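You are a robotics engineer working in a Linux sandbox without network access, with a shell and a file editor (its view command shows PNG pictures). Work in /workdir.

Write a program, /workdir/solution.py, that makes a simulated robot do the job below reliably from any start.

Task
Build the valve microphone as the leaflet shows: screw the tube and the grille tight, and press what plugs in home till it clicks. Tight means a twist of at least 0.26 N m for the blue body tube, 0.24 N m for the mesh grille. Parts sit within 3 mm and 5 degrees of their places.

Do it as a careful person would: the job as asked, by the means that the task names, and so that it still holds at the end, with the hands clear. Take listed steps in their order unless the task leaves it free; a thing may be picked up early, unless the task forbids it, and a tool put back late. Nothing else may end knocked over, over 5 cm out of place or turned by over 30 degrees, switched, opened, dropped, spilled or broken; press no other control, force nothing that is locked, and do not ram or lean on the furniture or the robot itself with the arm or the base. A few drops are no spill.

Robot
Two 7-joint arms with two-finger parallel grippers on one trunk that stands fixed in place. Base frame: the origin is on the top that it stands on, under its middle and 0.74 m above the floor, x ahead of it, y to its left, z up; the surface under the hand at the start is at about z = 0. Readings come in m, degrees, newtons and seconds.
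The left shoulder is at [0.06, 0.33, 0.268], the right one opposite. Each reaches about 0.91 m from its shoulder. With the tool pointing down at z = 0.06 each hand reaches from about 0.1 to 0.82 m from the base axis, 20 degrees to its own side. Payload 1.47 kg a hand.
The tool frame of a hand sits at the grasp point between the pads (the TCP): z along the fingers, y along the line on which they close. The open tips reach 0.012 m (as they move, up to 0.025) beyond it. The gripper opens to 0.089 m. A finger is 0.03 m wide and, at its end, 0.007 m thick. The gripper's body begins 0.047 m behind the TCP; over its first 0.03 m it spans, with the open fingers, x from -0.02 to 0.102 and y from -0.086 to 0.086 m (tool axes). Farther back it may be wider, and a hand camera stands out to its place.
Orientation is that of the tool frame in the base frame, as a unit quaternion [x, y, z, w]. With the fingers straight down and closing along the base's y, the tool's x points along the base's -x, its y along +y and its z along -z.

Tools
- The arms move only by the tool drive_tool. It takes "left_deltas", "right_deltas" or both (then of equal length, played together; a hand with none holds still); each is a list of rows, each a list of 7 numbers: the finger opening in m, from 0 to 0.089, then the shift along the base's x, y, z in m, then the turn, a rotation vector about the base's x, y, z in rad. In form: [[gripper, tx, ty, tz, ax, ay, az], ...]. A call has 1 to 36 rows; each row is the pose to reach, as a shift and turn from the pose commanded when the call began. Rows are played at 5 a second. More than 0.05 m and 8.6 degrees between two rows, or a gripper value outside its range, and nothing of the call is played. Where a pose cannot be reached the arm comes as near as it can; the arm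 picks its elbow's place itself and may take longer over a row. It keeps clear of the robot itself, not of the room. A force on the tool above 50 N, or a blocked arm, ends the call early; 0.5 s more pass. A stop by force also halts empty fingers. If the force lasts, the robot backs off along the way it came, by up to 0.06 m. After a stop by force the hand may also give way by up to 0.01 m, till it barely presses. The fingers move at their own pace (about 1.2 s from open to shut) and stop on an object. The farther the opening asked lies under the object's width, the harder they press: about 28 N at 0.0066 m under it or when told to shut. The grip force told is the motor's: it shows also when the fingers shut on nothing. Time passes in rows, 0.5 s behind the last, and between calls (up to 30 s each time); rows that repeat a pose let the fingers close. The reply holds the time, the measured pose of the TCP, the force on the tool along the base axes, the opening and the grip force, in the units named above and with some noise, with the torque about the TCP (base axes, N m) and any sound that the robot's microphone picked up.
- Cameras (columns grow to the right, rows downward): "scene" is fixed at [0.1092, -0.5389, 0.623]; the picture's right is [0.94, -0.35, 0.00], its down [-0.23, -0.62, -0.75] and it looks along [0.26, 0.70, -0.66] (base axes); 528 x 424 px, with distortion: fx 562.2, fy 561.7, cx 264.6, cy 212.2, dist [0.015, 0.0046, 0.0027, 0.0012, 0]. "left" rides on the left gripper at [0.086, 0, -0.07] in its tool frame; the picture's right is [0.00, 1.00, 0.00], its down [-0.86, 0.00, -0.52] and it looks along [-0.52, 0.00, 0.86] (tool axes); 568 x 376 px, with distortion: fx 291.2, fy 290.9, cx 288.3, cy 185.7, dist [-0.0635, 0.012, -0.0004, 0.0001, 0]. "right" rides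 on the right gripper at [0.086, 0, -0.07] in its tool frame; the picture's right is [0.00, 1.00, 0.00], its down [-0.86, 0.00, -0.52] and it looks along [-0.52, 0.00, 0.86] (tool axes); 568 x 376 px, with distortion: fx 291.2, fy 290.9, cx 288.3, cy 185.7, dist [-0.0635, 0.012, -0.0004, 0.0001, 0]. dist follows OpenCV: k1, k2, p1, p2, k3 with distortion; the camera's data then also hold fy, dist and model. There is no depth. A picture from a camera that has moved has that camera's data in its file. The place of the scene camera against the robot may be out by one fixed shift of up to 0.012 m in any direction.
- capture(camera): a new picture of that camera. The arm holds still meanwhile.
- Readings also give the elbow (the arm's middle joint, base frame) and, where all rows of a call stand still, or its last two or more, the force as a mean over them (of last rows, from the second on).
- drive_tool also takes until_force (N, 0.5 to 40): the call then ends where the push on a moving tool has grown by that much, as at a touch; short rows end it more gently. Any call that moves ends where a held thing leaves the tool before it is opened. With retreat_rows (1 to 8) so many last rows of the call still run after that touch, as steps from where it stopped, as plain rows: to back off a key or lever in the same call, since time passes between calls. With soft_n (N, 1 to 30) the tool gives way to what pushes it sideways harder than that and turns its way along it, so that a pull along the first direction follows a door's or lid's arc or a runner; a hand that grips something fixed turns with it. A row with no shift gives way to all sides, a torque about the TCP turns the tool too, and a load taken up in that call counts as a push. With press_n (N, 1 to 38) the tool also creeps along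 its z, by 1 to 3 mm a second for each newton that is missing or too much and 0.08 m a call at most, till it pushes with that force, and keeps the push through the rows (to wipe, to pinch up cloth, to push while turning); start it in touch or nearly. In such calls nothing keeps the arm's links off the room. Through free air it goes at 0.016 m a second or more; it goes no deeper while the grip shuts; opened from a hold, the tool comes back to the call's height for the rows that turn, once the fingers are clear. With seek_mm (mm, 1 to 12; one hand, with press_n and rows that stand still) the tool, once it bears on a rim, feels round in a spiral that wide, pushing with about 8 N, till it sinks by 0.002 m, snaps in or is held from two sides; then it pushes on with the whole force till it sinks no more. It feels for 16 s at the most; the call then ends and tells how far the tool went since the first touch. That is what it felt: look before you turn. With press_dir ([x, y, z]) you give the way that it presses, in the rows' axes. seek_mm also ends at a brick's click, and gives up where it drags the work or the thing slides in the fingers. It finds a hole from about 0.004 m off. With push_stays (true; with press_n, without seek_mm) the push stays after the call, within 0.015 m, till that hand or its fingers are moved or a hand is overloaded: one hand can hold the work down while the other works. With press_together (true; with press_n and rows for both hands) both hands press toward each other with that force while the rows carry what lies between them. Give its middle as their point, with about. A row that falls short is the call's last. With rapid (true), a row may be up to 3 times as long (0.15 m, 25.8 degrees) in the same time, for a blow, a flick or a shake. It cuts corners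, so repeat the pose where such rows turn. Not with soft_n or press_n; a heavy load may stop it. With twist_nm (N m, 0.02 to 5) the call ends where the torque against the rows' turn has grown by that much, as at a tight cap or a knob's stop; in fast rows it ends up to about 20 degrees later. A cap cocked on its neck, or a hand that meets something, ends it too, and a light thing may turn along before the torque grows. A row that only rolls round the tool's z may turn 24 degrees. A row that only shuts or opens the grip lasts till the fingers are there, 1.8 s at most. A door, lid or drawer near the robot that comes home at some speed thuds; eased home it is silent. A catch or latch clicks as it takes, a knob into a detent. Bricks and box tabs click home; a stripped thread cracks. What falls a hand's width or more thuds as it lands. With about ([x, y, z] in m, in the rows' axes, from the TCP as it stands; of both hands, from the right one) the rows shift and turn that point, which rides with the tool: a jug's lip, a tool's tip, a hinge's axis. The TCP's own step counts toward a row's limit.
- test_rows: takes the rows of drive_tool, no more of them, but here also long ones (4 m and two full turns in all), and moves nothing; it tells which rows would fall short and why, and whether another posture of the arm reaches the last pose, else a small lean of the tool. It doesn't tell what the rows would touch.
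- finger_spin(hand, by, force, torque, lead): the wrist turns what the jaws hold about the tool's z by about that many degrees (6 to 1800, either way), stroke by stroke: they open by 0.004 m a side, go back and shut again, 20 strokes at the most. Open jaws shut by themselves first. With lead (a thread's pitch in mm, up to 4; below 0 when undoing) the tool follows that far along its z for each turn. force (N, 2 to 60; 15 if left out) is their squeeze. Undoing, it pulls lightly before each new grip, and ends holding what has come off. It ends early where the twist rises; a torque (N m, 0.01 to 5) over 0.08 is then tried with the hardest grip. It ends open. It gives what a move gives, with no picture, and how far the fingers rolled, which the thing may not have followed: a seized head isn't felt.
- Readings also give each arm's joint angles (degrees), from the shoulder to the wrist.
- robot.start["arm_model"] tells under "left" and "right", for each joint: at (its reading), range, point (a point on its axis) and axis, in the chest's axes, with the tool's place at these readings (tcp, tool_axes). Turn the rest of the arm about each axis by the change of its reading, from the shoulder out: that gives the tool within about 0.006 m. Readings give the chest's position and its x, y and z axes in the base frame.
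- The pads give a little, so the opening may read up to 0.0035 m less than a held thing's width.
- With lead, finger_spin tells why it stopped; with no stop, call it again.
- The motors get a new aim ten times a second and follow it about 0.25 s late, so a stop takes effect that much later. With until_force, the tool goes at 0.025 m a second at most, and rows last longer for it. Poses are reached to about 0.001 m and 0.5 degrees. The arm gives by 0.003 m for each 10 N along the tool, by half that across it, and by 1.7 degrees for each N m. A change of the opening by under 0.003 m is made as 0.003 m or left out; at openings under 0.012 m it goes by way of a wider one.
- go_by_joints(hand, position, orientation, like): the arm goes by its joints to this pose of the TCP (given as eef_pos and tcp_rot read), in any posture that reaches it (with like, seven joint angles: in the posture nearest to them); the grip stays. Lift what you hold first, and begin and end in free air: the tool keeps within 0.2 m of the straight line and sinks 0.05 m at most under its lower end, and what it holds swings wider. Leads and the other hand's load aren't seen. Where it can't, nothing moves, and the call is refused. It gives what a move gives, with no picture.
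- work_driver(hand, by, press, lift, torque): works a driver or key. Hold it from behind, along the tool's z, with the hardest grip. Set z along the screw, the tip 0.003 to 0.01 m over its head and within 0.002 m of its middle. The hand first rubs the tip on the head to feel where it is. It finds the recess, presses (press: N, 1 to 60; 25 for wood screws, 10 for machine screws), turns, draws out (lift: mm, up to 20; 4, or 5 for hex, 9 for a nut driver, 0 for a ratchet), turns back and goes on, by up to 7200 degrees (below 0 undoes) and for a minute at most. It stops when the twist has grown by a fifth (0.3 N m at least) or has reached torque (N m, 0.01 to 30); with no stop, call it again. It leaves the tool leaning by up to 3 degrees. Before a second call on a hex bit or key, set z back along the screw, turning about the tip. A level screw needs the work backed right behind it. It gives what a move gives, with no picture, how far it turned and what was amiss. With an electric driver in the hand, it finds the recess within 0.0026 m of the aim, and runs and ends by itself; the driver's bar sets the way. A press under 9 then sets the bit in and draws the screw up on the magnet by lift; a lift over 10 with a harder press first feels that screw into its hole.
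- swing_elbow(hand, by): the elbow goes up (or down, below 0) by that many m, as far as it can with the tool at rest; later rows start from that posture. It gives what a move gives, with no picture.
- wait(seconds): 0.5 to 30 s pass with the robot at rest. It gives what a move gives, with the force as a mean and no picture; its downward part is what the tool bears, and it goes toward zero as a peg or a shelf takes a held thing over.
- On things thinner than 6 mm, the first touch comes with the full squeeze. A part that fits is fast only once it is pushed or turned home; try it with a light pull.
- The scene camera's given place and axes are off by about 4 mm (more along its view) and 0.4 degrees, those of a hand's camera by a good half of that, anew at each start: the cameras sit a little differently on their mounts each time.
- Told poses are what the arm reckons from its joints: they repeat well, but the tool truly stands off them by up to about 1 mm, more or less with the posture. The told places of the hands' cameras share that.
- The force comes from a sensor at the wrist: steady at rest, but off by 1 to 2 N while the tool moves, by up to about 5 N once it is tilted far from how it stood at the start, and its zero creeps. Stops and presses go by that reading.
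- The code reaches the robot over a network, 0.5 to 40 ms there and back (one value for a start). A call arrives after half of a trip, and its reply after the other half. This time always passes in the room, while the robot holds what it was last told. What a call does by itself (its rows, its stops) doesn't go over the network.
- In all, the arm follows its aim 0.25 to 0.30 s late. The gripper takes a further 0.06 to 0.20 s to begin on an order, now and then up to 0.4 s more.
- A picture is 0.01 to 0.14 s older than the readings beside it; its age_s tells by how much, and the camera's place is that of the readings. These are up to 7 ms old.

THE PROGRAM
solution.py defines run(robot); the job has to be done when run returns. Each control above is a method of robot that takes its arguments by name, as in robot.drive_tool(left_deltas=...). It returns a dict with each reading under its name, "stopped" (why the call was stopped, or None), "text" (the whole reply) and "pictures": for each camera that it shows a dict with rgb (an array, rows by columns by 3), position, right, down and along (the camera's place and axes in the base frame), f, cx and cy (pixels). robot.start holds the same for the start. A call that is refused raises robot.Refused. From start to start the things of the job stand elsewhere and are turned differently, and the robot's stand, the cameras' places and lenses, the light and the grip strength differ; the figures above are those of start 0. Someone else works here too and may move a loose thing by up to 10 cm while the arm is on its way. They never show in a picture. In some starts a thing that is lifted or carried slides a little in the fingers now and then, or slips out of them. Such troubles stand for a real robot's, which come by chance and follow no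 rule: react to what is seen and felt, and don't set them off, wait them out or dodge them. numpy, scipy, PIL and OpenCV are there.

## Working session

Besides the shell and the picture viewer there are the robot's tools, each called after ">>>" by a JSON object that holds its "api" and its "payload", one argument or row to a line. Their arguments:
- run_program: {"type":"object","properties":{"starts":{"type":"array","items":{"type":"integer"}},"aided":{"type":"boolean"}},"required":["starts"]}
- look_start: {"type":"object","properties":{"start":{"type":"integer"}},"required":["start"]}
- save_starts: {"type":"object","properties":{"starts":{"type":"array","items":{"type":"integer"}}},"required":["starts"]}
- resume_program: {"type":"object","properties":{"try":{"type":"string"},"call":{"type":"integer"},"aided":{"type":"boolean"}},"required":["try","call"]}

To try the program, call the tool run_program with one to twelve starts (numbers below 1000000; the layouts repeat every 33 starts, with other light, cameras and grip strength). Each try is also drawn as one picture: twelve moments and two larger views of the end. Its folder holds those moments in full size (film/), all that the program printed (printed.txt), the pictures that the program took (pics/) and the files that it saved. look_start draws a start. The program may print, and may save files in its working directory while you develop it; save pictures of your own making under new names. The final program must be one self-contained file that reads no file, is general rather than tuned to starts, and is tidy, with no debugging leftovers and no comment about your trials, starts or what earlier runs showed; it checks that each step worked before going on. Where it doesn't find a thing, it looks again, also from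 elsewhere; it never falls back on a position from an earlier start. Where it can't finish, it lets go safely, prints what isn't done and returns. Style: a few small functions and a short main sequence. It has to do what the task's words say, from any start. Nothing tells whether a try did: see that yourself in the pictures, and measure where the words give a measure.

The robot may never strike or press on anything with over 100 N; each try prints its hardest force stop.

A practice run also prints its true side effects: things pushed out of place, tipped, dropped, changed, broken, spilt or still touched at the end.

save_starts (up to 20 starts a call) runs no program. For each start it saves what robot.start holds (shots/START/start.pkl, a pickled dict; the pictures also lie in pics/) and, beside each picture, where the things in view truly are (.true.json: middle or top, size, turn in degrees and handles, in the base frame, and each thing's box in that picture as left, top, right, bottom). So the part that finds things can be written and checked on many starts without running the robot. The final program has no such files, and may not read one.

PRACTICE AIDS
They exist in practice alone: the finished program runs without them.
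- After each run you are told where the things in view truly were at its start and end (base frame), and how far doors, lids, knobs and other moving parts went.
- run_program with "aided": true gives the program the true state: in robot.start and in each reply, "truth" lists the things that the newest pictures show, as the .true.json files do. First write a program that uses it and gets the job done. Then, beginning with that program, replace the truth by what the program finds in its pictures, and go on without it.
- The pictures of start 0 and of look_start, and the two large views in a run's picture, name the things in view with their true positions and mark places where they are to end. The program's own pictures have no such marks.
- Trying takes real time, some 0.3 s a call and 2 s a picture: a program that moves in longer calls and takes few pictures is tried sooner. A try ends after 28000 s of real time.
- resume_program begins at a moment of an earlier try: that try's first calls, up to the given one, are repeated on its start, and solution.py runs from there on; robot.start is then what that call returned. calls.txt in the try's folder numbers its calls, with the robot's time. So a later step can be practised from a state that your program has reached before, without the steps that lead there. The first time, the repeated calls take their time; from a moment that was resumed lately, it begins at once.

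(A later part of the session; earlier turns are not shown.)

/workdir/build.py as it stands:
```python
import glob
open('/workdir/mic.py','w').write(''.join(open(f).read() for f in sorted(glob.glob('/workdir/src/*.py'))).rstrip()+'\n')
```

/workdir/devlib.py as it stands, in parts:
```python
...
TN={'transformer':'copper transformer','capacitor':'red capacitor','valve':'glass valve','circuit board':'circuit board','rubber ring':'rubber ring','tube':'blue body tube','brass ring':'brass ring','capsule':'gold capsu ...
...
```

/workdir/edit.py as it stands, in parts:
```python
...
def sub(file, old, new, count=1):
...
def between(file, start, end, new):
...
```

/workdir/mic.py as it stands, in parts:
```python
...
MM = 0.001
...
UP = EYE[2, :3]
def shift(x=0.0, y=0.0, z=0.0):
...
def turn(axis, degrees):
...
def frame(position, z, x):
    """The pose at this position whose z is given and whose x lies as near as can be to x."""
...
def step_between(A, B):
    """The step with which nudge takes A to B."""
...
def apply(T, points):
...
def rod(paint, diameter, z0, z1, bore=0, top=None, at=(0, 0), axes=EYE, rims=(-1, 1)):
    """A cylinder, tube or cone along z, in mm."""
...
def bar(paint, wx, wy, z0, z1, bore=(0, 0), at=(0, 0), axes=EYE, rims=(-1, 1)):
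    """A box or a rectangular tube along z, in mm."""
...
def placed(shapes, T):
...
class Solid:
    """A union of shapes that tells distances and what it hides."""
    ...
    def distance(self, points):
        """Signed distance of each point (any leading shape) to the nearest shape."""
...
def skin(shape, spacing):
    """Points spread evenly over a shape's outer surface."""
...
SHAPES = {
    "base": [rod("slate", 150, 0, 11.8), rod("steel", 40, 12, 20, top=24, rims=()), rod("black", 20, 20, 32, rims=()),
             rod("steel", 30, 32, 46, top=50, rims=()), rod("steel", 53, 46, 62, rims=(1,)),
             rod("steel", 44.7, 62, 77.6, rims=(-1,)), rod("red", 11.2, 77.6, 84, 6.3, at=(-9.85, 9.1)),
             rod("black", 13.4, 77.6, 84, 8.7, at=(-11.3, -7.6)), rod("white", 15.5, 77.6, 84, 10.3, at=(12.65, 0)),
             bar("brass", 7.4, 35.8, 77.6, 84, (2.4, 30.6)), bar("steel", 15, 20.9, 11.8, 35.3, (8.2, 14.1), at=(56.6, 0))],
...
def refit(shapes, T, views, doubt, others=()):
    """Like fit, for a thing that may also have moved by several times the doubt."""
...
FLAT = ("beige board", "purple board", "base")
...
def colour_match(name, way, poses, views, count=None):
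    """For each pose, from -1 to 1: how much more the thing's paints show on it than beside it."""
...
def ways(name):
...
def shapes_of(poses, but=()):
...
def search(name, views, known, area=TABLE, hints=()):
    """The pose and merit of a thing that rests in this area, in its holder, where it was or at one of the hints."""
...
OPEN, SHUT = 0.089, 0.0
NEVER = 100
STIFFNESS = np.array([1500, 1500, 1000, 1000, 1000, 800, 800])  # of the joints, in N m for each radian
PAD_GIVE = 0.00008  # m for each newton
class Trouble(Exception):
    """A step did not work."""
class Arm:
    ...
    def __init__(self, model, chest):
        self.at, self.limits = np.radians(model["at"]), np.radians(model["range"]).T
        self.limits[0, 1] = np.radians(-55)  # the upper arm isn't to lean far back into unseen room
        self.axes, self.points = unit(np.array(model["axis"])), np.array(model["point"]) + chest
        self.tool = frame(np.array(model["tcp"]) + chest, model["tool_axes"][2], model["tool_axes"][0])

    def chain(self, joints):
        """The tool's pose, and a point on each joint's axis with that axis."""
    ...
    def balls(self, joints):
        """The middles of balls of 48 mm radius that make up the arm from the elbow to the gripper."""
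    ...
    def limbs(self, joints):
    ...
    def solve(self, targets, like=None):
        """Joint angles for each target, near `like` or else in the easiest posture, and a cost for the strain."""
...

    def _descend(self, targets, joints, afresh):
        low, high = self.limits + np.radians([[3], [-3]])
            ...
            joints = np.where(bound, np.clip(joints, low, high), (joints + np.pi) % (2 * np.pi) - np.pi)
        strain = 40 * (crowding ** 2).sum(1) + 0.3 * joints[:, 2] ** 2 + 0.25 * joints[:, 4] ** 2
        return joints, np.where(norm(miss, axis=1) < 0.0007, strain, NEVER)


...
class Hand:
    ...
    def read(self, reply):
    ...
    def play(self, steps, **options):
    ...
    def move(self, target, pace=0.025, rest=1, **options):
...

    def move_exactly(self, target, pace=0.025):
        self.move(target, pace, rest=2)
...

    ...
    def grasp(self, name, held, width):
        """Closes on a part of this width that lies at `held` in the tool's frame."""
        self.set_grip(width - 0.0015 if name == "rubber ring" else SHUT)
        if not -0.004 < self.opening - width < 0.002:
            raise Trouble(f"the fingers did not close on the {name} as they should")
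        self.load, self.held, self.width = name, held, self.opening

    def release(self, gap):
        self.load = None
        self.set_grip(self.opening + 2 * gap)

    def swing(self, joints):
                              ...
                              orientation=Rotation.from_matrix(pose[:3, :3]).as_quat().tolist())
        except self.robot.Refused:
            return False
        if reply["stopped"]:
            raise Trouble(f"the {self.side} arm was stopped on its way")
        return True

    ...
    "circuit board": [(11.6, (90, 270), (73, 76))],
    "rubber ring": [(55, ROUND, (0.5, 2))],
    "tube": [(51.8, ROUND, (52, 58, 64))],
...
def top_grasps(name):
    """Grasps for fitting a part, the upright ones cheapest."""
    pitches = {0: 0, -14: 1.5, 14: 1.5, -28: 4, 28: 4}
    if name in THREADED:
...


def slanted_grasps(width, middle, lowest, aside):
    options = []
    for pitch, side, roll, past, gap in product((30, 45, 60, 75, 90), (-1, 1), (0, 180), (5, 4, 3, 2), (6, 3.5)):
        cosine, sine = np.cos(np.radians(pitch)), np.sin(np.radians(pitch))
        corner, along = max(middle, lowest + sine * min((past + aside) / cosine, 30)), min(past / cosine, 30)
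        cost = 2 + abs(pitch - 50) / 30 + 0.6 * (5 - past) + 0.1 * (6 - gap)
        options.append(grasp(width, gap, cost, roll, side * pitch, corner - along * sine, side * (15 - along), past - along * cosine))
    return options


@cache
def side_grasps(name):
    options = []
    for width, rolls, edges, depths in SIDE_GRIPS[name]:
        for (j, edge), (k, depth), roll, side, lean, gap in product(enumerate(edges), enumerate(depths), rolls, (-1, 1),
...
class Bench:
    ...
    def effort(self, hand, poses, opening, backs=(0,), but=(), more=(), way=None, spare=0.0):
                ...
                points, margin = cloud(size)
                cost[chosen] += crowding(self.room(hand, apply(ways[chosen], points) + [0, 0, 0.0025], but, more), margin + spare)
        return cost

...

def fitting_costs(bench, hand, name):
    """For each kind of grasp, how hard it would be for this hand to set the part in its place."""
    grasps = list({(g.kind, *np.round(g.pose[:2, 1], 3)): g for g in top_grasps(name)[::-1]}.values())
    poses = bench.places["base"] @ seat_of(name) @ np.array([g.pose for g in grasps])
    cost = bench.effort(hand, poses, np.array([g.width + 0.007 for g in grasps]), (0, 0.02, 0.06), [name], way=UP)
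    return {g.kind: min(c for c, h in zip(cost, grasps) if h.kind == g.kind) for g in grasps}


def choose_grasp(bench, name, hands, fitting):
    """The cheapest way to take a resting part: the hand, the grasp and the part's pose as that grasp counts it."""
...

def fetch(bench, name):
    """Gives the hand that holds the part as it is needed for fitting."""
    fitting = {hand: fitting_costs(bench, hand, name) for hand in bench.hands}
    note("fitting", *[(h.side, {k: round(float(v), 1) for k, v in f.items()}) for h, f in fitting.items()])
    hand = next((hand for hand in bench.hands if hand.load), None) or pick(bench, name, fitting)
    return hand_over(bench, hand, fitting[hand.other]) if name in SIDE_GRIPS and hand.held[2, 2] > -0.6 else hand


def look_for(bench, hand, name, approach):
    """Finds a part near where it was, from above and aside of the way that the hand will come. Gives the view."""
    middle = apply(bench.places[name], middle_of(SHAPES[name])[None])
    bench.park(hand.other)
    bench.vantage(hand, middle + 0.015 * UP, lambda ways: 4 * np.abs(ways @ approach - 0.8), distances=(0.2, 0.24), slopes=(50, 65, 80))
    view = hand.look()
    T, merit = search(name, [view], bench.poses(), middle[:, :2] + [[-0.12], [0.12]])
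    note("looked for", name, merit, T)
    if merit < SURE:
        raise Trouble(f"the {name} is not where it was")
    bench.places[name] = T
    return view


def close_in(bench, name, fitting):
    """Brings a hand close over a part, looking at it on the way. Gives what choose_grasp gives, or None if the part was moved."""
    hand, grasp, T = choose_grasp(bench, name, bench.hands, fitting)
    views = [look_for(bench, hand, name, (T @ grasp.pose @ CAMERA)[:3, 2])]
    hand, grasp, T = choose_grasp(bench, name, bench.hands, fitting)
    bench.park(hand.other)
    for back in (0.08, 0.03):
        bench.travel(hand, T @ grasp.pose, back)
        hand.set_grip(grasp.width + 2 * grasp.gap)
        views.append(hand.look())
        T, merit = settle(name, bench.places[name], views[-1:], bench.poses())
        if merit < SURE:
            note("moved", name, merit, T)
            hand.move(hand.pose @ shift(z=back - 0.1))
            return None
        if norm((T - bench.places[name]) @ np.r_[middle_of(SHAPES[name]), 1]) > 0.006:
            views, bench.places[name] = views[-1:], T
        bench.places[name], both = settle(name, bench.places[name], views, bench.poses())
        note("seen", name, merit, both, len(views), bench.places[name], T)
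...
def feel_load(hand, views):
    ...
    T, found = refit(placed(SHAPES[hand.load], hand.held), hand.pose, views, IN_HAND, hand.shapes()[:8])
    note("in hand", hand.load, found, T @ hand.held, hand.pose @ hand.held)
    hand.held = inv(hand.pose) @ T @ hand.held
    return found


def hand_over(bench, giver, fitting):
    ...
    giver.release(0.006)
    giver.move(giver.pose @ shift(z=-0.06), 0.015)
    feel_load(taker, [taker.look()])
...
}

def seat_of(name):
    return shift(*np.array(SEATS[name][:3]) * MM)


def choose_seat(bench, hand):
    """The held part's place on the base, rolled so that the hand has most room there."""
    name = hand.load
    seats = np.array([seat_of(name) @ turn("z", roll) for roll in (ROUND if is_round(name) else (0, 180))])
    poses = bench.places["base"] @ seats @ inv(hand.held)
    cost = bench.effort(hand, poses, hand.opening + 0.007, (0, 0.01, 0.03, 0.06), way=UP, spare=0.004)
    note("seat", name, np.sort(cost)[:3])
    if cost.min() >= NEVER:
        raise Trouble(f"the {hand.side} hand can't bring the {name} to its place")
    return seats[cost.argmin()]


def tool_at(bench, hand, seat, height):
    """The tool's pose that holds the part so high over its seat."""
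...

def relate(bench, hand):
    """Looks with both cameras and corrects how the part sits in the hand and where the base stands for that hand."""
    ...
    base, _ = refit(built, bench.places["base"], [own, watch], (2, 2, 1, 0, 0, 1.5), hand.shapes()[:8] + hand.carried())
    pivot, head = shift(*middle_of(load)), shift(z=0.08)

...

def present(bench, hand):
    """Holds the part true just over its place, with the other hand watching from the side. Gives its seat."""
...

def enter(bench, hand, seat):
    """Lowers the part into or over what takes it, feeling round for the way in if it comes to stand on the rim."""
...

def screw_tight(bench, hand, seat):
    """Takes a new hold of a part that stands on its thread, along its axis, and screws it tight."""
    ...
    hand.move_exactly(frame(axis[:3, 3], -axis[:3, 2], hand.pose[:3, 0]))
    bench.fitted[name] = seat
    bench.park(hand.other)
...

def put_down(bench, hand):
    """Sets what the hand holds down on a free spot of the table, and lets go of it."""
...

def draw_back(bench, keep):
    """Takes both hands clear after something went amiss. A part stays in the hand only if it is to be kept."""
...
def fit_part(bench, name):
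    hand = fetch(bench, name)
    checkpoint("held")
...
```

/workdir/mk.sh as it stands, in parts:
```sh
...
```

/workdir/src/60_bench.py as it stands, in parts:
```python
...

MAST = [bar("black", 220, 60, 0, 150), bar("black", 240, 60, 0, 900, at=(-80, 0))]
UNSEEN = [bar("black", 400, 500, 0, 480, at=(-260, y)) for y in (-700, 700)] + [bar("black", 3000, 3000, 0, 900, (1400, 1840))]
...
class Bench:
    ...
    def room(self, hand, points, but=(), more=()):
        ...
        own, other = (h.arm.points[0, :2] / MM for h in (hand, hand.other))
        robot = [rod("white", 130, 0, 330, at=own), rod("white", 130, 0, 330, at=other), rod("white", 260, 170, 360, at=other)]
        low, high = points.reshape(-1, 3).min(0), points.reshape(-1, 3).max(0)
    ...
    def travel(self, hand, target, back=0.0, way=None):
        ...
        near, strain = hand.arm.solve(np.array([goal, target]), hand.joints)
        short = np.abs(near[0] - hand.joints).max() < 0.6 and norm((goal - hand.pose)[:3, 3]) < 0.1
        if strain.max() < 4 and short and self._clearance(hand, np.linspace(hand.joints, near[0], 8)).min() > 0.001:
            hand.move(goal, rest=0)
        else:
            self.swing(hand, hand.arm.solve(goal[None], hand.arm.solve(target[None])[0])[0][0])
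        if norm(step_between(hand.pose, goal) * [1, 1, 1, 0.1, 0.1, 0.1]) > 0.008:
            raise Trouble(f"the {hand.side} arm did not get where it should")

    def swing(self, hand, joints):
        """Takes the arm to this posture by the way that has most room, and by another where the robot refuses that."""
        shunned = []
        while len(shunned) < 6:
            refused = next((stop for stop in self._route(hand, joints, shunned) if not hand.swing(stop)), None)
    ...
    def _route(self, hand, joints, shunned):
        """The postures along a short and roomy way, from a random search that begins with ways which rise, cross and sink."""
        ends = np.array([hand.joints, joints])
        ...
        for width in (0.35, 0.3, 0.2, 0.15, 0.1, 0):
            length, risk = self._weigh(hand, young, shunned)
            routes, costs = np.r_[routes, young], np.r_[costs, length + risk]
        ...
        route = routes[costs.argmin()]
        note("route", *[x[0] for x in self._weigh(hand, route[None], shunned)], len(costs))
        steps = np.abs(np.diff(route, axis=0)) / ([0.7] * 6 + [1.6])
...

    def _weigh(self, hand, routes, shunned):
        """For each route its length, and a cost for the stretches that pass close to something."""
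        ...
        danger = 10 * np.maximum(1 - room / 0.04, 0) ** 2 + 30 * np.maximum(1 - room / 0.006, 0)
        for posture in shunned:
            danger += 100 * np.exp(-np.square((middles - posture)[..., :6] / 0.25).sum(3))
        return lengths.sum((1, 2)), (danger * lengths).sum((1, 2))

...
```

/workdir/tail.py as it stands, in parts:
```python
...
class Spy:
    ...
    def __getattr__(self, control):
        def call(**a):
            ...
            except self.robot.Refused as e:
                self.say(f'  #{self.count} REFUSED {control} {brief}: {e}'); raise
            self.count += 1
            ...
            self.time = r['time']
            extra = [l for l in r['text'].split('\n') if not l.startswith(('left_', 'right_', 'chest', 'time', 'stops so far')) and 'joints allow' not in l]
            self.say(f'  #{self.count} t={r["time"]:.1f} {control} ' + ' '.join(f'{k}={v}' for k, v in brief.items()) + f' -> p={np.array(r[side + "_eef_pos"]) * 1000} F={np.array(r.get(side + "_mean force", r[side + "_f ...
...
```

```bash
cd /workdir; python - <<'EOF'
import re
for r in ('018_start6','018_start5'):
    L=open(f'runs/{r}/log.txt').read().split('\n'); last=None;seen=set()
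    for l in L:
        if 'REFUSED' in l:
            if last not in seen: print(r[4:],last); seen.add(last)
        elif 'go_by_joints' in l:
            last=re.sub(r'\s+',' ',' '.join([l.split()[0],re.search(r'hand=(\w+)',l)[1],re.search(r'p=\[[^]]*\]',l)[0],re.search(r' q=\[[^]]*\]',l)[0]]))
EOF
grep -E '^(vantage|choices|fitting|TROUBLE)' runs/018_start6/log.txt | sed -E 's/np.float64//g' | cut -c1-150 | head -12; python - <<'EOF'
import pickle,numpy as np
s=pickle.load(open('/workdir/shots/6/start.pkl','rb')); m=s['arm_model']['left']
print(np.round(m['point'],3), m['range'], s['chest position'])
EOF
```

```text
start6 #75 left p=[218.6 78.7 75.2] q=[ 23. -29. 42. 172. -108. 6. -13.]
start6 #79 left p=[232.6 146.4 87.1] q=[ 5. -22. 36. 159. -154. -22. -17.]
start6 #80 left p=[206.2 128.3 62.7] q=[ 13. -26. 41. 167. -143. -10. -13.]
start6 #82 left p=[202. 93.3 65.6] q=[ 17. -29. 42. 170. -120. -4. 3.]
start6 #87 left p=[104. 164.5 333. ] q=[ 5. -40. 21. 135. -151. -92. -21.]
start6 #153 right p=[219.2 82.7 124.6] q=[ 66. -4. 5. 145. -28. 25. 129.]
start6 #154 right p=[211.1 106.7 115.4] q=[ 69. 6. 9. 131. -28. 43. 131.]
start6 #155 right p=[203.6 115.8 112.9] q=[ 71. 12. 10. 124. -29. 52. 132.]
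start6 #156 right p=[199. 119.6 111.6] q=[ 76. 14. 6. 120. -28. 57. 132.]
start6 #157 right p=[196.3 121.7 112. ] q=[ 76. 15. 6. 118. -28. 59. 133.]
start6 #158 right p=[195.2 122.9 111.7] q=[ 77. 16. 6. 117. -28. 60. 133.]
start6 #212 right p=[ 392.1 -205.8 157.3] q=[ 46. 9. -25. 119. 1. 84. 66.]
start6 #217 right p=[189.3 93.5 120.8] q=[ 73. 15. 1. 114. -2. 67. 131.]
start6 #218 right p=[196.6 102.7 114.5] q=[ 76. 16. 2. 116. -14. 64. 131.]
start6 #219 right p=[197.2 111. 112.4] q=[ 79. 16. 2. 116. -21. 62. 131.]
start6 #352 right p=[358.8 265.8 118.9] q=[ 68. 47. -2. 66. -10. 68. -78.]
start6 #353 right p=[360.8 266.8 101.2] q=[ 72. 57. -2. 54. -22. 79. -70.]
start6 #354 right p=[362.5 265.3 98.3] q=[ 76. 62. -5. 47. -25. 84. -67.]
start5 #260 left p=[223.5 629.9 282.5] q=[ -88. -51. 26. 152. -162. -18. 151.]
start5 #264 left p=[177.7 397. 173.4] q=[ -84. -15. 24. 150. -162. -66. 135.]
start5 #266 left p=[154.8 402.4 118.5] q=[ -98. -8. 23. 157. -161. -55. 160.]
start5 #379 left p=[335.4 471.9 133.7] q=[ -69. -31. 25. 164. -121. -20. 65.]
start5 #384 left p=[106.6 452.1 183. ] q=[-115. 6. 15. 142. -165. -75. 99.]
start5 #386 left p=[150.5 410.9 145.1] q=[ -96. -9. 21. 153. -163. -61. 121.]
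start5 #388 left p=[146.1 413.1 123.6] q=[-101. -18. 28. 159. -161. -55. 132.]
start5 #389 left p=[146. 413.1 123.6] q=[-101. -18. 28. 159. -161. -55. 132.]
start5 #390 left p=[146. 413.2 123.6] q=[-101. -18. 28. 159. -161. -55. 132.]
fitting ('left', {(22, 90): 33.1, (22, -90): 33.1, (22, 75): 7.4, (22, -75): 7.4, (22, 60): 0.1, (22, -60): 0.1, (22, 45): 0.1, (22, -45): 0.1, (22, 3
choices circuit board ('left', (5.9), 2.33, (22, 60)) ('right', (5.7), 2.33, (22, -60))
vantage right 1.43 [0.13 0.02 0.15]
choices circuit board ('left', (4.85), 2.33, (22, 60)) ('right', (7.97), 2.33, (22, -60))
choices circuit board ('left', (8.35), 2.42, (22, 45))
TROUBLE the left arm found no way
fitting ('left', {(22, 90): 37.6, (22, -90): 37.6, (22, 75): 9.7, (22, -75): 9.7, (22, 60): 0.1, (22, -60): 0.1, (22, 45): 0.1, (22, -45): 0.1, (22, 3
choices circuit board ('left', (4.02), 2.33, (22, -60)) ('right', (4.32), 2.33, (22, 60))
vantage left 1.43 [0.13 0.02 0.15]
choices circuit board ('left', (8.53), 2.42, (22, 45)) ('right', (7.25), 2.33, (22, -60))
TROUBLE the right arm found no way
fitting ('left', {(22, 90): 37.7, (22, -90): 37.7, (22, 75): 9.7, (22, -75): 9.7, (22, 60): 0.1, (22, -60): 0.1, (22, 45): 0.1, (22, -45): 0.1, (22, 3
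[[0.06  0.33  0.   ]
 [0.06  0.33  0.   ]
 [0.032 0.347 0.291]
 [0.071 0.312 0.297]
 [0.333 0.08  0.273]
 [0.333 0.08  0.273]
 [0.39  0.03  0.176]] [[-175.0, 175.0], [-116.0, 118.0], [-175.0, 175.0], [-3.0, 181.0], [-175.0, 175.0], [-95.0, 178.0], [-175.0, 175.0]] [0.0001, 0.0002, 0.2679]
```

```bash
cd /workdir; python - <<'EOF'
import cv2,glob
fs=sorted(glob.glob('runs/018_start6/film/*')); print(len(fs))
im=cv2.imread('runs/018_start6/film.png'); print(im.shape)
cv2.imwrite('v/a.png',cv2.resize(im,None,fx=0.75,fy=0.75,interpolation=cv2.INTER_AREA))
EOF
```

```text
12
(1000, 1280, 3)
```

View /workdir/v/a.png

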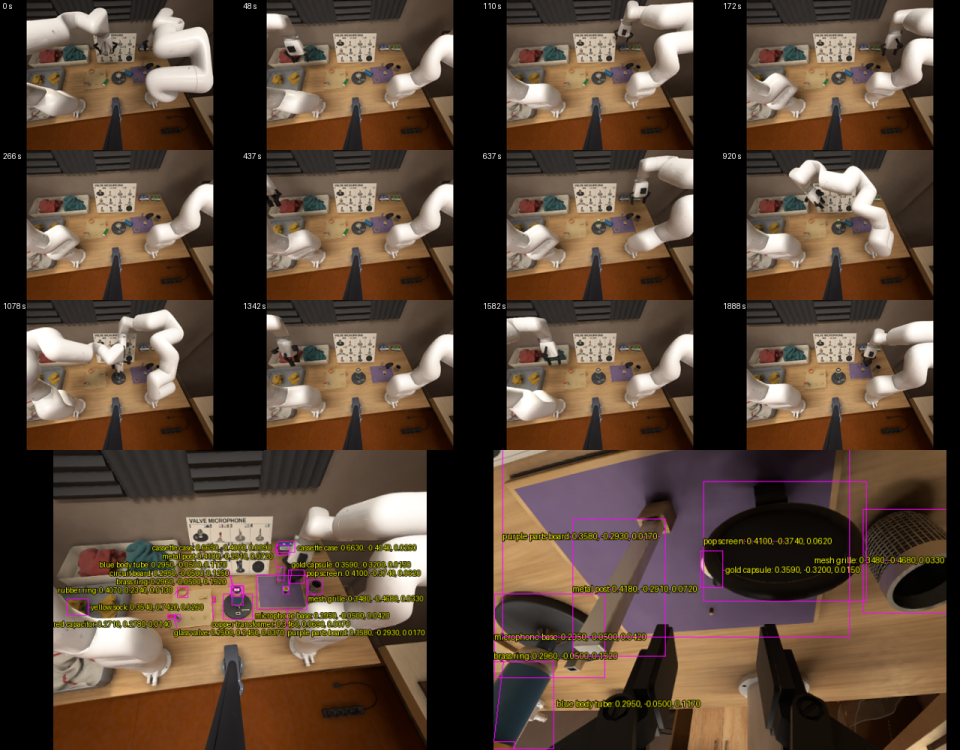

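```bash
cd /workdir; cat t24.py | head -30; cat > /tmp/a.py <<'EOF'
import sys; sys.path.insert(0,'/workdir')
from t24 import *
import glob
n=sorted(int(f.split('state')[-1][:-4]) for f in glob.glob('/workdir/runs/018_start6/state*.pkl'))[1]
b=load_state('018_start6',n)
for side,q in ((0,[23,-29,42,172,-108,6,-13]),(0,[5,-22,36,159,-154,-22,-17]),(1,[77,16,6,117,-28,60,133]),(1,[79,16,2,116,-21,62,131]),(1,[76,62,-5,47,-25,84,-67]),(1,[77,68,-4,39,-32,91,-64]),(0,[-88,-51,26,152,-162,-18,151]),(0,[-101,-18,28,159,-161,-55,132]),(0,[-98,-8,23,157,-161,-55,160])):
    h=b.hands[side]; j=np.radians([q]); balls=h.arm.balls(j)[0]; T=h.arm.chain(j)[0][0]; g=apply(T,cloud(40)[0])
    own=Solid([rod("white",130,0,330,at=h.arm.points[0,:2]/MM)]); limbs=Solid(h.arm.limbs(j[0])[:1])
    print(q,'mast',(Solid(MAST).distance(balls)*1000-48).round(),'g',round(Solid(MAST).distance(g).min()*1000),'own',(own.distance(balls)*1000-48).round()[5:],'g',round(own.distance(g).min()*1000))
EOF
python /tmp/a.py 2>&1 | tail -12
```

```text
from devlib import *
import sys
def load_state(run,n=None):
    fs=sorted(glob.glob(f'runs/{run}*/state*.pkl'),key=lambda f:int(re.search(r'state(\d+)',f).group(1)))
    f=[f for f in fs if n is None or int(re.search(r'state(\d+)',f).group(1))<=n][-1]
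    st=pickle.load(open(f,'rb'))
    class R: start=st['start']
    b=Bench(R); b.places,b.fitted,b.clutter.depth=st['places'],st['fitted'],st['depth']
    for h,d in zip(b.hands,st['hands']): h.__dict__.update(d)
    return b
if __name__=='__main__':
    b=load_state('018_start5',130); h=b.hands[1]
    q=np.radians([3,23,-4,166,-102,-69,-87])
    B=h.arm.balls(q[None])[0]; tool,P,A=h.arm.chain(q[None])
    print((P[0]*1000).round(0)); print(A[0])
    for p in B:
        d={n:Solid(placed(SHAPES[n],T)).distance(p[None])[0] for n,T in b.poses().items()}
        n=min(d,key=d.get); print((p*1000).round(0),n,round(d[n]*1000))
[23, -29, 42, 172, -108, 6, -13] mast [308. 262. 114. 161. 151. 116.  93. 112. 138.  66.  78.  82.] g 36 own [ 99. 158. 196. 235.  94.  75.  59.] g 104
[5, -22, 36, 159, -154, -22, -17] mast [262. 228. 181. 231. 239. 220. 206. 233. 270. 144. 156. 154.] g 99 own [188. 236. 281. 325.  84.  70.  56.] g 61
[77, 16, 6, 117, -28, 60, 133] mast [176. 129.  49. 100.  82.  53.  16.  30.  68. 112. 111. 112.] g 58 own [271. 234. 225. 233. 381. 388. 396.] g 347
[79, 16, 2, 116, -21, 62, 131] mast [175. 128.  60. 110.  92.  62.  22.  33.  69. 119. 121. 123.] g 56 own [270. 236. 226. 234. 381. 390. 401.] g 343
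[76, 62, -5, 47, -25, 84, -67] mast [ 48.  49. 263. 292. 245. 186. 118.  76.  53. 306. 321. 337.] g 272 own [414. 352. 291. 233. 579. 587. 596.] g 542
[77, 68, -4, 39, -32, 91, -64] mast [ 41.  43. 265. 292. 243. 183. 115.  70.  48. 303. 317. 337.] g 270 own [421. 357. 293. 231. 582. 593. 604.] g 540
[-88, -51, 26, 152, -162, -18, 151] mast [ 26.  60. 412. 410. 469. 526. 586. 654. 722. 437. 398. 360.] g 480 own [205. 257. 315. 376. 102.  81.  73.] g 141
[-101, -18, 28, 159, -161, -55, 132] mast [167. 217. 488. 481. 517. 556. 591. 632. 675. 393. 406. 419.] g 345 own [190. 233. 276. 318.  38.  49.  68.] g 10
[-98, -8, 23, 157, -161, -55, 160] mast [213. 265. 507. 498. 527. 559. 589. 624. 659. 406. 424. 442.] g 350 own [195. 233. 268. 304.  49.  64.  82.] g 17
```

```bash
cd /workdir; cat truthlib.py | head -20; python - <<'EOF'
import pickle,numpy as np
from devlib import *
from truthlib import truth
F=pickle.load(open('found7.pkl','rb')); print(type(F), list(F)[:3] if isinstance(F,dict) else len(F))
t=truth(3); print(t['circuit board'])
for name in ('transformer','valve','tube','grille','circuit board','capsule'):
    out=[]
    for s in range(11):
        T=F[s][name] if s in F else None
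        if isinstance(T,tuple): T=T[0]
        tt=truth(s).get(TN[name])
        if tt and 50<tt['tilt']<130: out.append((round((np.degrees(np.arctan2(T[1,2],T[0,2]))-tt['yaw'])%360), tt['tilt']))
    print(name,out)
EOF
```

```text
import json,pickle
def truth(s):
    d={}
    for c in ['scene','left','right']:
        for t in json.load(open(f'/workdir/shots/{s}/pics/000_{c}.true.json'))['things']: d[t['name']]=t
    return d
<class 'list'> 11
{'name': 'circuit board', 'centre': [0.424, 0.14, 0.009], 'size': [0.03, 0.012, 0.096], 'yaw': 176.0, 'tilt': 88, 'foot_top_z': [-0.004, 0.023], 'box': [469, 132, 533, 152]}Traceback (most recent call last):
  File "<stdin>", line 12, in <module>
TypeError: 'NoneType' object is not subscriptable
```

```bash
cd /workdir; python - <<'EOF'
import pickle,numpy as np
from devlib import *
from truthlib import truth
F=pickle.load(open('found7.pkl','rb')); print(type(F[0]))
for name in ('transformer','capacitor','valve','tube','grille','circuit board','capsule'):
    out=[]
    for s in range(11):
        P=F[s] if isinstance(F[s],dict) else F[s][0]
        T=P[name]
        if isinstance(T,tuple): T=T[0]
        tt=truth(s).get(TN[name])
        if tt and 50<tt['tilt']<130: out.append((round((np.degrees(np.arctan2(T[1,2],T[0,2]))-tt['yaw'])%360), tt['tilt'],round(np.degrees(np.arcsin(abs(T[2,1]))))) if name in FLAT_GRIPS else round((np.degrees(np.arctan2(T[1,2],T[0,2]))-tt['yaw'])%360))
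    print(name,out)
print([ (s,[n for n in TN if TN[n] not in truth(s)]) for s in range(33) if any(TN[n] not in truth(s) for n in TN)])
EOF
```

```text
<class 'dict'>
transformer [271, 90, 89, 272, 90, 271, 358, 88, 271, 270]
capacitor [271, 271, 27, 271, 271, 90, 271, 271, 270, 359, 270]
valve [3, 359, 271, 1, 271, 93]
tube [179, 88, 270, 266, 214, 268, 270, 267, 214, 265]
grille [348, 360, 359, 136, 359, 356, 261, 262, 360, 357]
circuit board [(270, 96, 4), (270, 93, 5), (270, 86, 1), (269, 88, 25), (271, 85, 2), (270, 86, 1), (271, 85, 1), (270, 90, 0), (270, 91, 0), (270, 94, 6), (270, 86, 1)]
capsule [(270, 90, 1), (273, 90, 2), (271, 90, 2), (270, 90, 1), (270, 90, 3), (271, 90, 1), (270, 90, 1), (271, 90, 3), (273, 72, 10)]
[(4, ['capsule']), (9, ['transformer']), (15, ['valve']), (19, ['capacitor']), (20, ['grille']), (23, ['grille', 'beige board']), (29, ['beige board']), (30, ['valve']), (32, ['valve'])]
```

```bash
cd /workdir; cat edit.py
cat > /tmp/ed.py <<'EOF'
import sys; sys.path.insert(0,'/workdir')
from edit import *
# arm limits, refusals
sub('50','''        self.limits[0, 1] = np.radians(-55)  # the upper arm isn't to lean far back into unseen room
''','''        self.limits[0, 1] = np.radians(-55)  # the upper arm isn't to lean far back into unseen room
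        self.limits[1, 3], self.limits[0, 5] = np.radians([174, -62])  # nor the hand to fold close to the arm
        self.refused = np.zeros((0, 7))
''')
sub('50','''        strain = 40 * (crowding ** 2).sum(1) + 0.3 * joints[:, 2] ** 2 + 0.25 * joints[:, 4] ** 2
''','''        strain = 40 * (crowding ** 2).sum(1) + 0.3 * joints[:, 2] ** 2 + 0.25 * joints[:, 4] ** 2 + 15 * self.shunned(joints)
''')
sub('50','''    def _descend(self''','''    def shunned(self, joints):
        """From 0 to 1: how near each posture is to one that the robot refused."""
        return np.exp(-np.square((joints[..., None, :6] - self.refused[:, :6]) / 0.25).sum(-1)).max(-1, initial=0)

    def _descend(self''')
sub('50','''        except self.robot.Refused:
            return False
''','''        except self.robot.Refused:
            self.arm.refused = np.r_[self.arm.refused, joints[None]]
            return False
''')
sub('50','''    def move_exactly(''','''    def glide(self, target, force=8):
        """Goes straight to the target, but no farther than a touch."""
        if not self.move(target, 0.01, until_force=force):
            raise Trouble(f"the {self.side} hand met something on its way")

    def move_exactly(''')
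sub('50','''        self.set_grip(width - 0.0015 if name == "rubber ring" else SHUT)
        if not -0.004 < self.opening - width < 0.002:
''','''        self.set_grip(width + 0.002 if name == "rubber ring" else SHUT)
        if not -0.004 < self.opening - width < 0.003:
''')
sub('50','''    def release(self, gap):
        self.load = None
        self.set_grip(self.opening + 2 * gap)
''','''    def loosened(self, gap):
        """The opening that leaves this gap between each finger and the load."""
        return self.opening + 2 * gap * (-1 if self.load == "rubber ring" else 1)

    def release(self, gap):
        opening, self.load = self.loosened(gap), None
        self.set_grip(opening)
''')
sub('55','''    "rubber ring": [(55, ROUND, (0.5, 2))],''','''    "rubber ring": [(22, ROUND, (0.5, 2))],''')
between('55','''    pitches = {0: 0, -14''','''def slanted_grasps''','''    pitches, gaps = {0: 0, -14: 1.5, 14: 1.5, -28: 4, 28: 4}, (6, 3.5)
    if name in THREADED:
        pitches = {0: 0}
    elif name == "rubber ring":  # it would squash between the fingers, so they spread inside it
        pitches, gaps = {0: 0}, (-5,)
    return [grasp(width, gap, 0.4 * k + 0.3 * j + 0.1 * (gaps[0] - gap) + cost, roll, pitch, tip, -15 * np.sign(pitch) * ("ring" in name))
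            for k, (width, rolls, tips) in enumerate(TOP_GRIPS[name])
            for (j, tip), roll, (pitch, cost), gap in product(enumerate(tips), rolls, pitches.items(), gaps)
            ] + (slanted_grasps(*FLAT_GRIPS[name]) if name in FLAT_GRIPS else [])


''')
between('55','''def slanted_grasps''','''@cache
def side_grasps''','''def slanted_grasps(width, middle, lowest, aside):
    options = []
    for pitch, side, roll, past, gap in product(range(30, 136, 15), (-1, 1), (0, 180), (5, 4, 3, 2), (6, 3.5)):
        cosine, sine = np.cos(np.radians(pitch)), np.sin(np.radians(pitch))
        cost = 2 + abs(pitch - 50) / 30 + 0.6 * (5 - past) + 0.1 * (6 - gap)
        if pitch <= 90:
            corner, along = max(middle, lowest + sine * min((past + aside) / cosine, 30)), min(past / cosine, 15)
            options.append(grasp(width, gap, cost, roll, side * pitch, corner - along * sine, side * (15 - along), past - along * cosine))
        else:
            options.append(grasp(width, gap, cost, roll, side * pitch, middle + past * cosine / sine, -side * 15, past / sine))
    return options


''')
sub('60','''MAST = [bar("black", 220, 60, 0, 150), bar("black", 240, 60, 0, 900, at=(-80, 0))]''','''MAST = [bar("black", 240, 80, 0, 160), bar("black", 290, 110, 0, 900, at=(-80, 0))]''')
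sub('60','''[rod("white", 130, 0, 330, at=own)''','''[rod("white", 150, 0, 330, at=own)''')
between('60','''        short = np.abs(near[0]''','''        if norm(step_between(hand.pose, goal)''','''        short = np.abs(near[0] - hand.joints).max() < 0.6 and norm((goal - hand.pose)[:3, 3]) < 0.1
        room = self._clearance(hand, np.linspace(hand.joints, near[0], 8))
        if strain.max() < 8 and short and room.min() > min(room[0], room[-1], 0.003) - 0.002:
            hand.glide(goal)
        else:
            self.swing(hand, hand.arm.solve(goal[None], hand.arm.solve(target[None])[0])[0][0])
''')
between('60','''        shunned = []
        while''','''        """The postures along''','''        for _ in range(4):
            if all(hand.swing(stop) for stop in self._route(hand, joints)):
                return
        raise Trouble(f"the {hand.side} arm found no way")

    def _route(self, hand, joints):
''')
s=open('/workdir/src/60_bench.py').read()
s=s.replace('young, shunned)','young)').replace('route[None], shunned)','route[None])').replace('routes, shunned):','routes):')
s=s.replace('''        for posture in shunned:
            danger += 100 * np.exp(-np.square((middles - posture)[..., :6] / 0.25).sum(3))
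        return lengths.sum((1, 2)), (danger * lengths).sum((1, 2))''','''        return lengths.sum((1, 2)), ((danger + 100 * hand.arm.shunned(middles)) * lengths).sum((1, 2))''')
open('/workdir/src/60_bench.py','w').write(s)
EOF
python /tmp/ed.py; git status 2>/dev/null | head -3
```

```text
import glob
def sub(file, old, new, count=1):
    p=glob.glob(f'/workdir/src/{file}*.py')[0] if file[0].isdigit() else f'/workdir/{file}'
    s=open(p).read()
    assert s.count(old)>=1, f'not found in {p}: {old[:60]}'
    assert count!=1 or s.count(old)==1, f'ambiguous in {p}: {old[:60]}'
    open(p,'w').write(s.replace(old,new))
def between(file, start, end, new):
    p=glob.glob(f'/workdir/src/{file}*.py')[0] if file[0].isdigit() else f'/workdir/{file}'
    s=open(p).read(); assert s.count(start)==1, f'{start} x{s.count(start)}'; i=s.index(start); j=s.index(end,i+1) if end else len(s)
    open(p,'w').write(s[:i]+new+s[j:])
```

```bash
cd /workdir; cat > /tmp/ed.py <<'EOF'
import sys; sys.path.insert(0,'/workdir')
from edit import *
sub('50','NEVER = 100\n','NEVER, RISKY = 100, 14  # costs of a pose: out of reach, and likely to touch something\n')
sub('60','''                cost[chosen] += crowding(self.room(hand, apply(ways[chosen], points) + [0, 0, 0.0025], but, more), margin + spare)
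        return cost''','''                cost[chosen] += crowding(self.room(hand, apply(ways[chosen], points) + [0, 0, 0.0025], but, more), margin + spare)
        return np.where(cost < RISKY, cost, NEVER)''')
between('70','''def fitting_costs''','''def choose_grasp''','''def fitting_costs(bench, hand, name):
    """For each kind of grasp, how hard it would be for this hand to bring the part to its place, at worst by a new hold."""
    grasps = list({(g.kind, *np.round(g.pose[:2, 1], 3)): g for g in top_grasps(name)[::-1]}.values())
    poses = shift(z=FALLS.get(name, 0)) @ bench.places["base"] @ seat_of(name) @ np.array([g.pose for g in grasps])
    cost = bench.effort(hand, poses, np.array([g.width + min(2 * g.gap, 0.007) for g in grasps]), (0, 0.02, 0.06), [name], way=UP)
    return {g.kind: min(RISKY, *(c for c, h in zip(cost, grasps) if h.kind == g.kind)) for g in grasps}


''')
between('70','''def fetch''','''def look_for''','''def fetch(bench, name):
    """Gives the hand that holds the part as it is needed for fitting, and the part's seat."""
    for _ in range(2):
        fitting = {hand: fitting_costs(bench, hand, name) for hand in bench.hands}
        note("fitting", *[(h.side, round(float(min(f.values())), 1)) for h, f in fitting.items()])
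        hand = next((hand for hand in bench.hands if hand.load), None) or pick(bench, name, fitting)
        if name in SIDE_GRIPS and hand.held[2, 2] > -0.6:
            hand = hand_over(bench, hand, fitting[hand.other])
        seat = choose_seat(bench, hand)
        if seat is not None:
            return hand, seat
        put_down(bench, hand)
    raise Trouble(f"no hand can bring the {name} to its place")


def put_down(bench, hand):
    """Sets what the hand holds down in the open, turned so that it is easy to take again, and lets go of it."""
    name = hand.load
    low = min([hand.pose[2, 3] - 0.03] + [skin(s, 0.005)[:, 2].min() for s in hand.carried()])
    spots = np.array([shift(x, y, 0.01 - low) @ turn("z", yaw) @ shift(*-hand.pose[:2, 3]) @ hand.pose
                      for x, y, yaw in product(np.arange(0.2, 0.42, 0.03), np.arange(-0.45, 0.5, 0.03), range(0, 360, 45))])
    room = Solid(shapes_of(bench.poses(), FLAT[:2])).distance(spots[:, :3, 3] * [1, 1, 0] + 0.02 * UP)
    retakes = [g for g in top_grasps(name) if abs(g.kind[1]) == 60 and g.cost < 2.4] if name in FLAT_GRIPS else []

    def efforts(k):
        again = [bench.effort(h, spots[k] @ hand.held @ g.pose, g.width + 0.012, (0, 0.04)) for h in bench.hands for g in retakes]
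        return bench.effort(hand, spots[k], hand.opening, (0.01, 0.05), way=UP) + np.min(again or [0], axis=0).clip(max=RISKY)

    bench.park(hand.other)
    best, _ = cheapest(crowding(room[:, None], 0.1), efforts)
    note("put down", name, _, spots[best][:3, 3])
    if best is not None:
        bench.travel(hand, spots[best], 0.05, UP)
    hand.move(shift(z=-hand.pose[2, 3]) @ hand.pose, 0.003, until_force=3)
    place = hand.pose @ hand.held
    hand.release(0.006)
    bench.rise(hand)
    if name:
        bench.places[name] = place


''')
sub('70','''    note("in hand", hand.load, found, T @ hand.held, hand.pose @ hand.held)
    hand.held = inv(hand.pose) @ T @ hand.held
    return found
''','''    note("in hand", hand.load, found, T @ hand.held, hand.pose @ hand.held, colour_match(hand.load, 0, (T @ hand.held)[None], views)[0])
    if found > 0.25:
        hand.held = inv(hand.pose) @ T @ hand.held
    if hand.load == "rubber ring" and colour_match(hand.load, 0, (hand.pose @ hand.held)[None], views)[0] < 0.15:
        hand.load = None
        raise Trouble("the rubber ring is not on the fingers")
''')
sub('70','''    giver.move(giver.pose @ shift(z=-0.06), 0.015)''','''    giver.glide(giver.pose @ shift(z=-0.06))''')
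sub('70','''            hand.move(hand.pose @ shift(z=back - 0.1))''','''            hand.glide(hand.pose @ shift(z=back - 0.1))''')
sub('80','''

def seat_of''','''FALLS = {"rubber ring": 0.072}  # it is let go over the valve, which the fingers inside it can't pass


def seat_of''')
between('80','''def choose_seat''','''def tool_at''','''def choose_seat(bench, hand):
    """The held part's place on the base, rolled so that the hand has most room there, or None if it has too little."""
    name = hand.load
    seats = np.array([seat_of(name) @ turn("z", roll) for roll in (ROUND if is_round(name) else (0, 180))])
    poses = tool_at(bench, hand, seats, FALLS.get(name, 0))
    cost = bench.effort(hand, poses, hand.loosened(0.0035), (0, 0.01, 0.03, 0.06), way=UP, spare=0.004)
    note("seat", name, np.sort(cost)[:3])
    return seats[cost.argmin()] if cost.min() < NEVER else None


''')
between('80','''def relate''','''    pivot, head''','''def relate(bench, hand, own):
    """Corrects how the part sits in the hand and where the base stands for that hand, from its own view and the other hand's."""
    watch = hand.other.look()
    feel_load(hand, [own, watch])
    built, load = bench.built(), placed(SHAPES[hand.load], hand.held)
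    base, _ = refit(built, bench.places["base"], [own, watch], (2, 2, 1, 0, 0, 1.5), hand.shapes()[:8] + hand.carried())
''')
between('80','''def present''','''def enter''','''def present(bench, hand, seat):
    """Holds the part true just over its place, with the other hand watching from the side."""
    name, built = hand.load, bench.built()
    low = FALLS.get(name, depth_of(name)) + 0.006
    tops = [(s.pose[2, 3] + norm(s.half * s.pose[2, :3], 1)) for s in built if norm(s.pose[:2, 3] - seat[:2, 3]) < 0.03]
    high = max(max(tops) - seat[2, 3] + 0.012, low + 0.006)
    bench.park(hand.other)
    bench.travel(hand, tool_at(bench, hand, seat, low), high - low, UP)
    own = hand.look()
    there = refit(built, bench.places["base"], [own], (2, 2, 1, 0, 0, 1.5), hand.shapes()[:8] + hand.carried())[1]
    note("base there", name, there)
    if there < 0.2:
        raise Trouble("the base is not where it was")
    sights = (bench.places["base"] @ seat)[:3, 3] + np.c_[[min(low - 0.004, 0.02), low + 0.003, low + 0.01, high]] * UP
    bench.vantage(hand.other, sights, lambda ways: 3 * np.abs(ways @ hand.pose[:3, 0]) - ways[:, 2],
                  placed(hand.body(), shift(z=low - high - 0.01)))
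    relate(bench, hand, own)
    hand.move(tool_at(bench, hand, seat, high), 0.005)
    hand.glide(tool_at(bench, hand, seat, low), 4)
    relate(bench, hand, hand.look())
    hand.move_exactly(tool_at(bench, hand, seat, low - 0.003))


''')
between('80','''def screw_tight''',None,'''def let_fall(bench, hand, seat):
    """Lets the rubber ring slide off the fingers and down over the head."""
    hand.move_exactly(tool_at(bench, hand, seat, FALLS[hand.load]))
    hand.release(0.0035)
    hand.look()
    hand.other.look()
    note("fell", "rubber ring", bench.places["base"] @ seat)


def screw_tight(bench, hand, seat):
    """Takes a new hold of a part that stands on its thread, along its axis, and screws it tight."""
    name = hand.load
    hand.release(0.005)
    axis = bench.places["base"] @ shift(z=(inv(bench.places["base"]) @ hand.pose)[2, 3])
    hand.move_exactly(frame(axis[:3, 3], -axis[:3, 2], hand.pose[:3, 0]))
    bench.fitted[name] = seat
    bench.park(hand.other)
    checkpoint("to screw")
    for k in range(3):
        reply = hand.call("finger_spin", hand=hand.side, by=1100, force=25, torque=SPIN, lead=1.3)
        hand.grip = hand.opening
        hand.look()
        note("spun", name, bench.poses()[name]); note("base", bench.places["base"])
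        if reply["stopped"]:
            break


SPIN = 0.33
''')
between('90','''def put_down''','''def draw_back''','')
sub('90','''            bench.park(hand.other)
            put_down(bench, hand)''','''            put_down(bench, hand)''')
between('90','''    hand = fetch(bench, name)''','''    bench.fitted[name] = seat''','''    hand, seat = fetch(bench, name)
    checkpoint("held")
    present(bench, hand, seat)
    checkpoint("presented")
    if name in FALLS:
        let_fall(bench, hand, seat)
    else:
        enter(bench, hand, seat)
        (screw_tight if name in THREADED else lay_down if "ring" in name else press_home)(bench, hand, seat)
''')
sub('tail.py',"self.say(f'  #{self.count} REFUSED {control} {brief}: {e}'); raise","self.say(f'  #{self.count} REFUSED {control} {a.get(\"hand\")} {np.round(a.get(\"like\", 0))}: {e}'); raise")
sub('tail.py',"'stops so far'))","'stops so far', 'head pan', 'hardest press'))")
EOF
python /tmp/ed.py; cat > e8.py <<'EOF'


def run(robot):
    global SPIN
    bench = begin(robot, None)
    for name in list(SEATS):
        if name != 'tube':
            SEATS.pop(name)
    SPIN = 0.1
    persist(bench, 'tube')
    hand = min(bench.hands, key=lambda h: norm((h.pose - bench.places['base'])[:2, 3]))
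    axis = bench.places["base"] @ shift(z=0.143)
    hand.move(frame(axis[:3, 3], -axis[:3, 2], hand.pose[:3, 0]), 0.005)
    hand.set_grip(SHUT)
    checkpoint('gripped')
    for press, count in ((0, 14), (15, 22)):
        for k in range(count):
            r = hand.play([[0, 0, 0, 0, 0, -0.035]] * 1 + [[0, 0, 0, 0, 0, -0.07]] * 3, **({'press_n': press} if press else {}))
            if k % 2: hand.look()
            note('TW', press, k, np.degrees(hand.joints[6]), r[hand.side + '_torque'][2], hand.force[2], SPY.truth['microphone base']['yaw'], SPY.truth['blue body tube']['yaw'], 'crack' in r['text'], r['stopped'])
        hand.set_grip(0.06)
        hand.move(hand.pose @ turn('z', -4 * count))
        hand.set_grip(SHUT)
    hand.set_grip(0.06)
    bench.rise(hand)
EOF
./mk.sh e8.py; python -c "import solution"
```

```text
(no output)
```

>>> {"api": "run_program", "payload": {
  "starts": [17],
  "aided": true
}}

```text
start 17: the program ran to its end; ended at 386 s after 230 calls; force stops 0; side effects: mk tube is still touched; picture: runs/024_start17/film.png
truly, at the start (base frame, m): microphone base middle [0.292, -0.052, 0.042], turned -88.0 degrees; rubber ring middle [0.213, 0.087, 0.01], turned -75.0 degrees; brass ring middle [0.332, -0.177, 0.012], turned 82.0 degrees; copper transformer middle [0.311, 0.164, 0.016], turned -92.0 degrees; red capacitor middle [0.415, 0.032, 0.006], turned 130.0 degrees; glass valve middle [0.266, 0.341, 0.008], turned 178.0 degrees; circuit board middle [0.306, 0.255, 0.013], turned 49.0 degrees; blue body tube middle [0.42, -0.048, 0.026], turned 65.0 degrees; gold capsule middle [0.307, -0.385, 0.015], turned 23.0 degrees; mesh grille middle [0.25, -0.385, 0.042], turned -90.0 degrees; metal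 post middle [0.37, -0.297, 0.072], turned -90.0 degrees; pop screen middle [0.37, -0.38, 0.062], turned -90.0 degrees; microphone leaflet middle [0.596, -0.041, 0.133], turned -90.0 degrees; beige parts board middle [0.31, 0.185, 0.011], turned -90.0 degrees; purple parts board middle [0.31, -0.305, 0.017], turned -90.0 degrees; teal t-shirt middle [0.614, 0.432, 0.048], its own corners (two of the hem, then the upper outer ends) [[0.52, 0.424, 0.008], [0.625, 0.451, 0.006], [0.533, 0.303, 0.016], [0.545, 0.492, 0.005]], the middle of its top edge [0.724, 0.4, 0.009], 12% lying open
truly, at the end (base frame, m): microphone base middle [0.291, -0.053, 0.042], turned -90.0 degrees; rubber ring middle [0.213, 0.087, 0.01], turned -75.0 degrees; brass ring middle [0.332, -0.177, 0.012], turned 82.0 degrees; copper transformer middle [0.311, 0.164, 0.016], turned -92.0 degrees; red capacitor middle [0.415, 0.032, 0.006], turned 130.0 degrees; glass valve middle [0.266, 0.341, 0.008], turned 178.0 degrees; circuit board middle [0.306, 0.255, 0.013], turned 49.0 degrees; blue body tube middle [0.291, -0.053, 0.117], turned -129.0 degrees; gold capsule middle [0.307, -0.385, 0.015], turned 23.0 degrees; mesh grille middle [0.25, -0.385, 0.042], turned -90.0 degrees; metal post middle [0.37, -0.297, 0.072], turned -90.0 degrees; pop screen middle [0.37, -0.38, 0.062], turned -90.0 degrees; beige parts board middle [0.31, 0.185, 0.011], turned -90.0 degrees; purple parts board middle [0.31, -0.305, 0.017], turned -90.0 degrees; microphone leaflet middle [0.596, -0.041, 0.133], turned -90.0 degrees
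```

```bash
cd /workdir; grep -E '^TW|finger_spin|TROUBLE|REFUSED|^seat|^base there|^hand over' runs/024_start17/log.txt | sed -E 's/ +/ /g' | cut -c1-250
```

```text
hand over tube 0.00 (51.8, 0) 2.87 [0.32 0.12 0.1 ]
 #79 REFUSED go_by_joints right [ 41. 13. -3. 117. -115. -38. 80.]: it found no way there; nothing moved
seat tube [0. 0. 0.]
base there tube 0.65
 #142 t=293.4 finger_spin hand=left by=1100 force=25 torque=0.1 lead=1.3 -> p=[291.5 -51.6 142.7] F=[-0.08 0.35 0.22] M=[-0.06 -0.03 0. ] w=65.3 g=0.2 fingers rolled: 668.0 | strokes: 6 | stopped: the twist at the wrist rose to the torque asked for
TW 0 0 -75.10 0.23 0.29 -88.00 167.00 False None
TW 0 1 -79.30 0.28 0.39 -88.00 162.00 False None
TW 0 2 -83.30 0.33 0.35 -88.00 159.00 False None
TW 0 3 -87.30 0.35 0.40 -88.00 155.00 False None
TW 0 4 -91.00 0.41 0.46 -88.00 154.00 False None
TW 0 5 -95.40 0.23 0.23 -88.00 154.00 False None
TW 0 6 -99.40 0.19 0.27 -88.00 154.00 False None
TW 0 7 -103.00 0.64 2.06 -88.00 153.00 False None
TW 0 8 -106.90 0.63 2.66 -88.00 153.00 False None
TW 0 9 -111.20 0.58 0.68 -89.00 152.00 False None
TW 0 10 -114.80 0.60 0.12 -89.00 152.00 False None
TW 0 11 -119.40 0.46 0.57 -90.00 151.00 False None
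TW 0 12 -123.20 0.43 0.87 -90.00 151.00 False None
TW 0 13 -128.00 0.19 2.56 -90.00 151.00 False None
TW 15 0 -75.50 0.48 14.85 -90.00 151.00 False None
TW 15 1 -79.00 0.61 14.89 -90.00 151.00 False None
TW 15 2 -82.70 0.40 13.20 -90.00 151.00 False None
TW 15 3 -86.90 0.35 13.22 -90.00 151.00 False None
TW 15 4 -91.00 0.19 13.92 -90.00 151.00 False None
TW 15 5 -95.60 0.12 14.13 -90.00 151.00 False None
TW 15 6 -99.90 -0.05 13.74 -90.00 151.00 False None
TW 15 7 -103.30 0.00 15.43 -90.00 151.00 False None
TW 15 8 -106.10 0.59 13.04 -90.00 151.00 False None
TW 15 9 -110.50 0.44 13.64 -90.00 151.00 False None
TW 15 10 -114.40 0.36 12.70 -90.00 151.00 False None
TW 15 11 -118.80 0.20 15.56 -90.00 151.00 False None
TW 15 12 -122.80 0.16 13.47 -90.00 151.00 False None
TW 15 13 -126.90 0.06 14.51 -90.00 151.00 False None
TW 15 14 -130.40 0.06 14.45 -90.00 151.00 False None
TW 15 15 -133.00 0.64 13.47 -90.00 151.00 False None
TW 15 16 -136.30 1.00 14.79 -90.00 151.00 False None
TW 15 17 -140.40 0.87 15.37 -90.00 151.00 False None
TW 15 18 -144.70 0.74 14.97 -90.00 151.00 False None
TW 15 19 -148.70 0.68 13.76 -90.00 151.00 False None
TW 15 20 -152.70 0.49 14.89 -90.00 151.00 False None
TW 15 21 -156.70 0.41 14.84 -90.00 151.00 False None
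```

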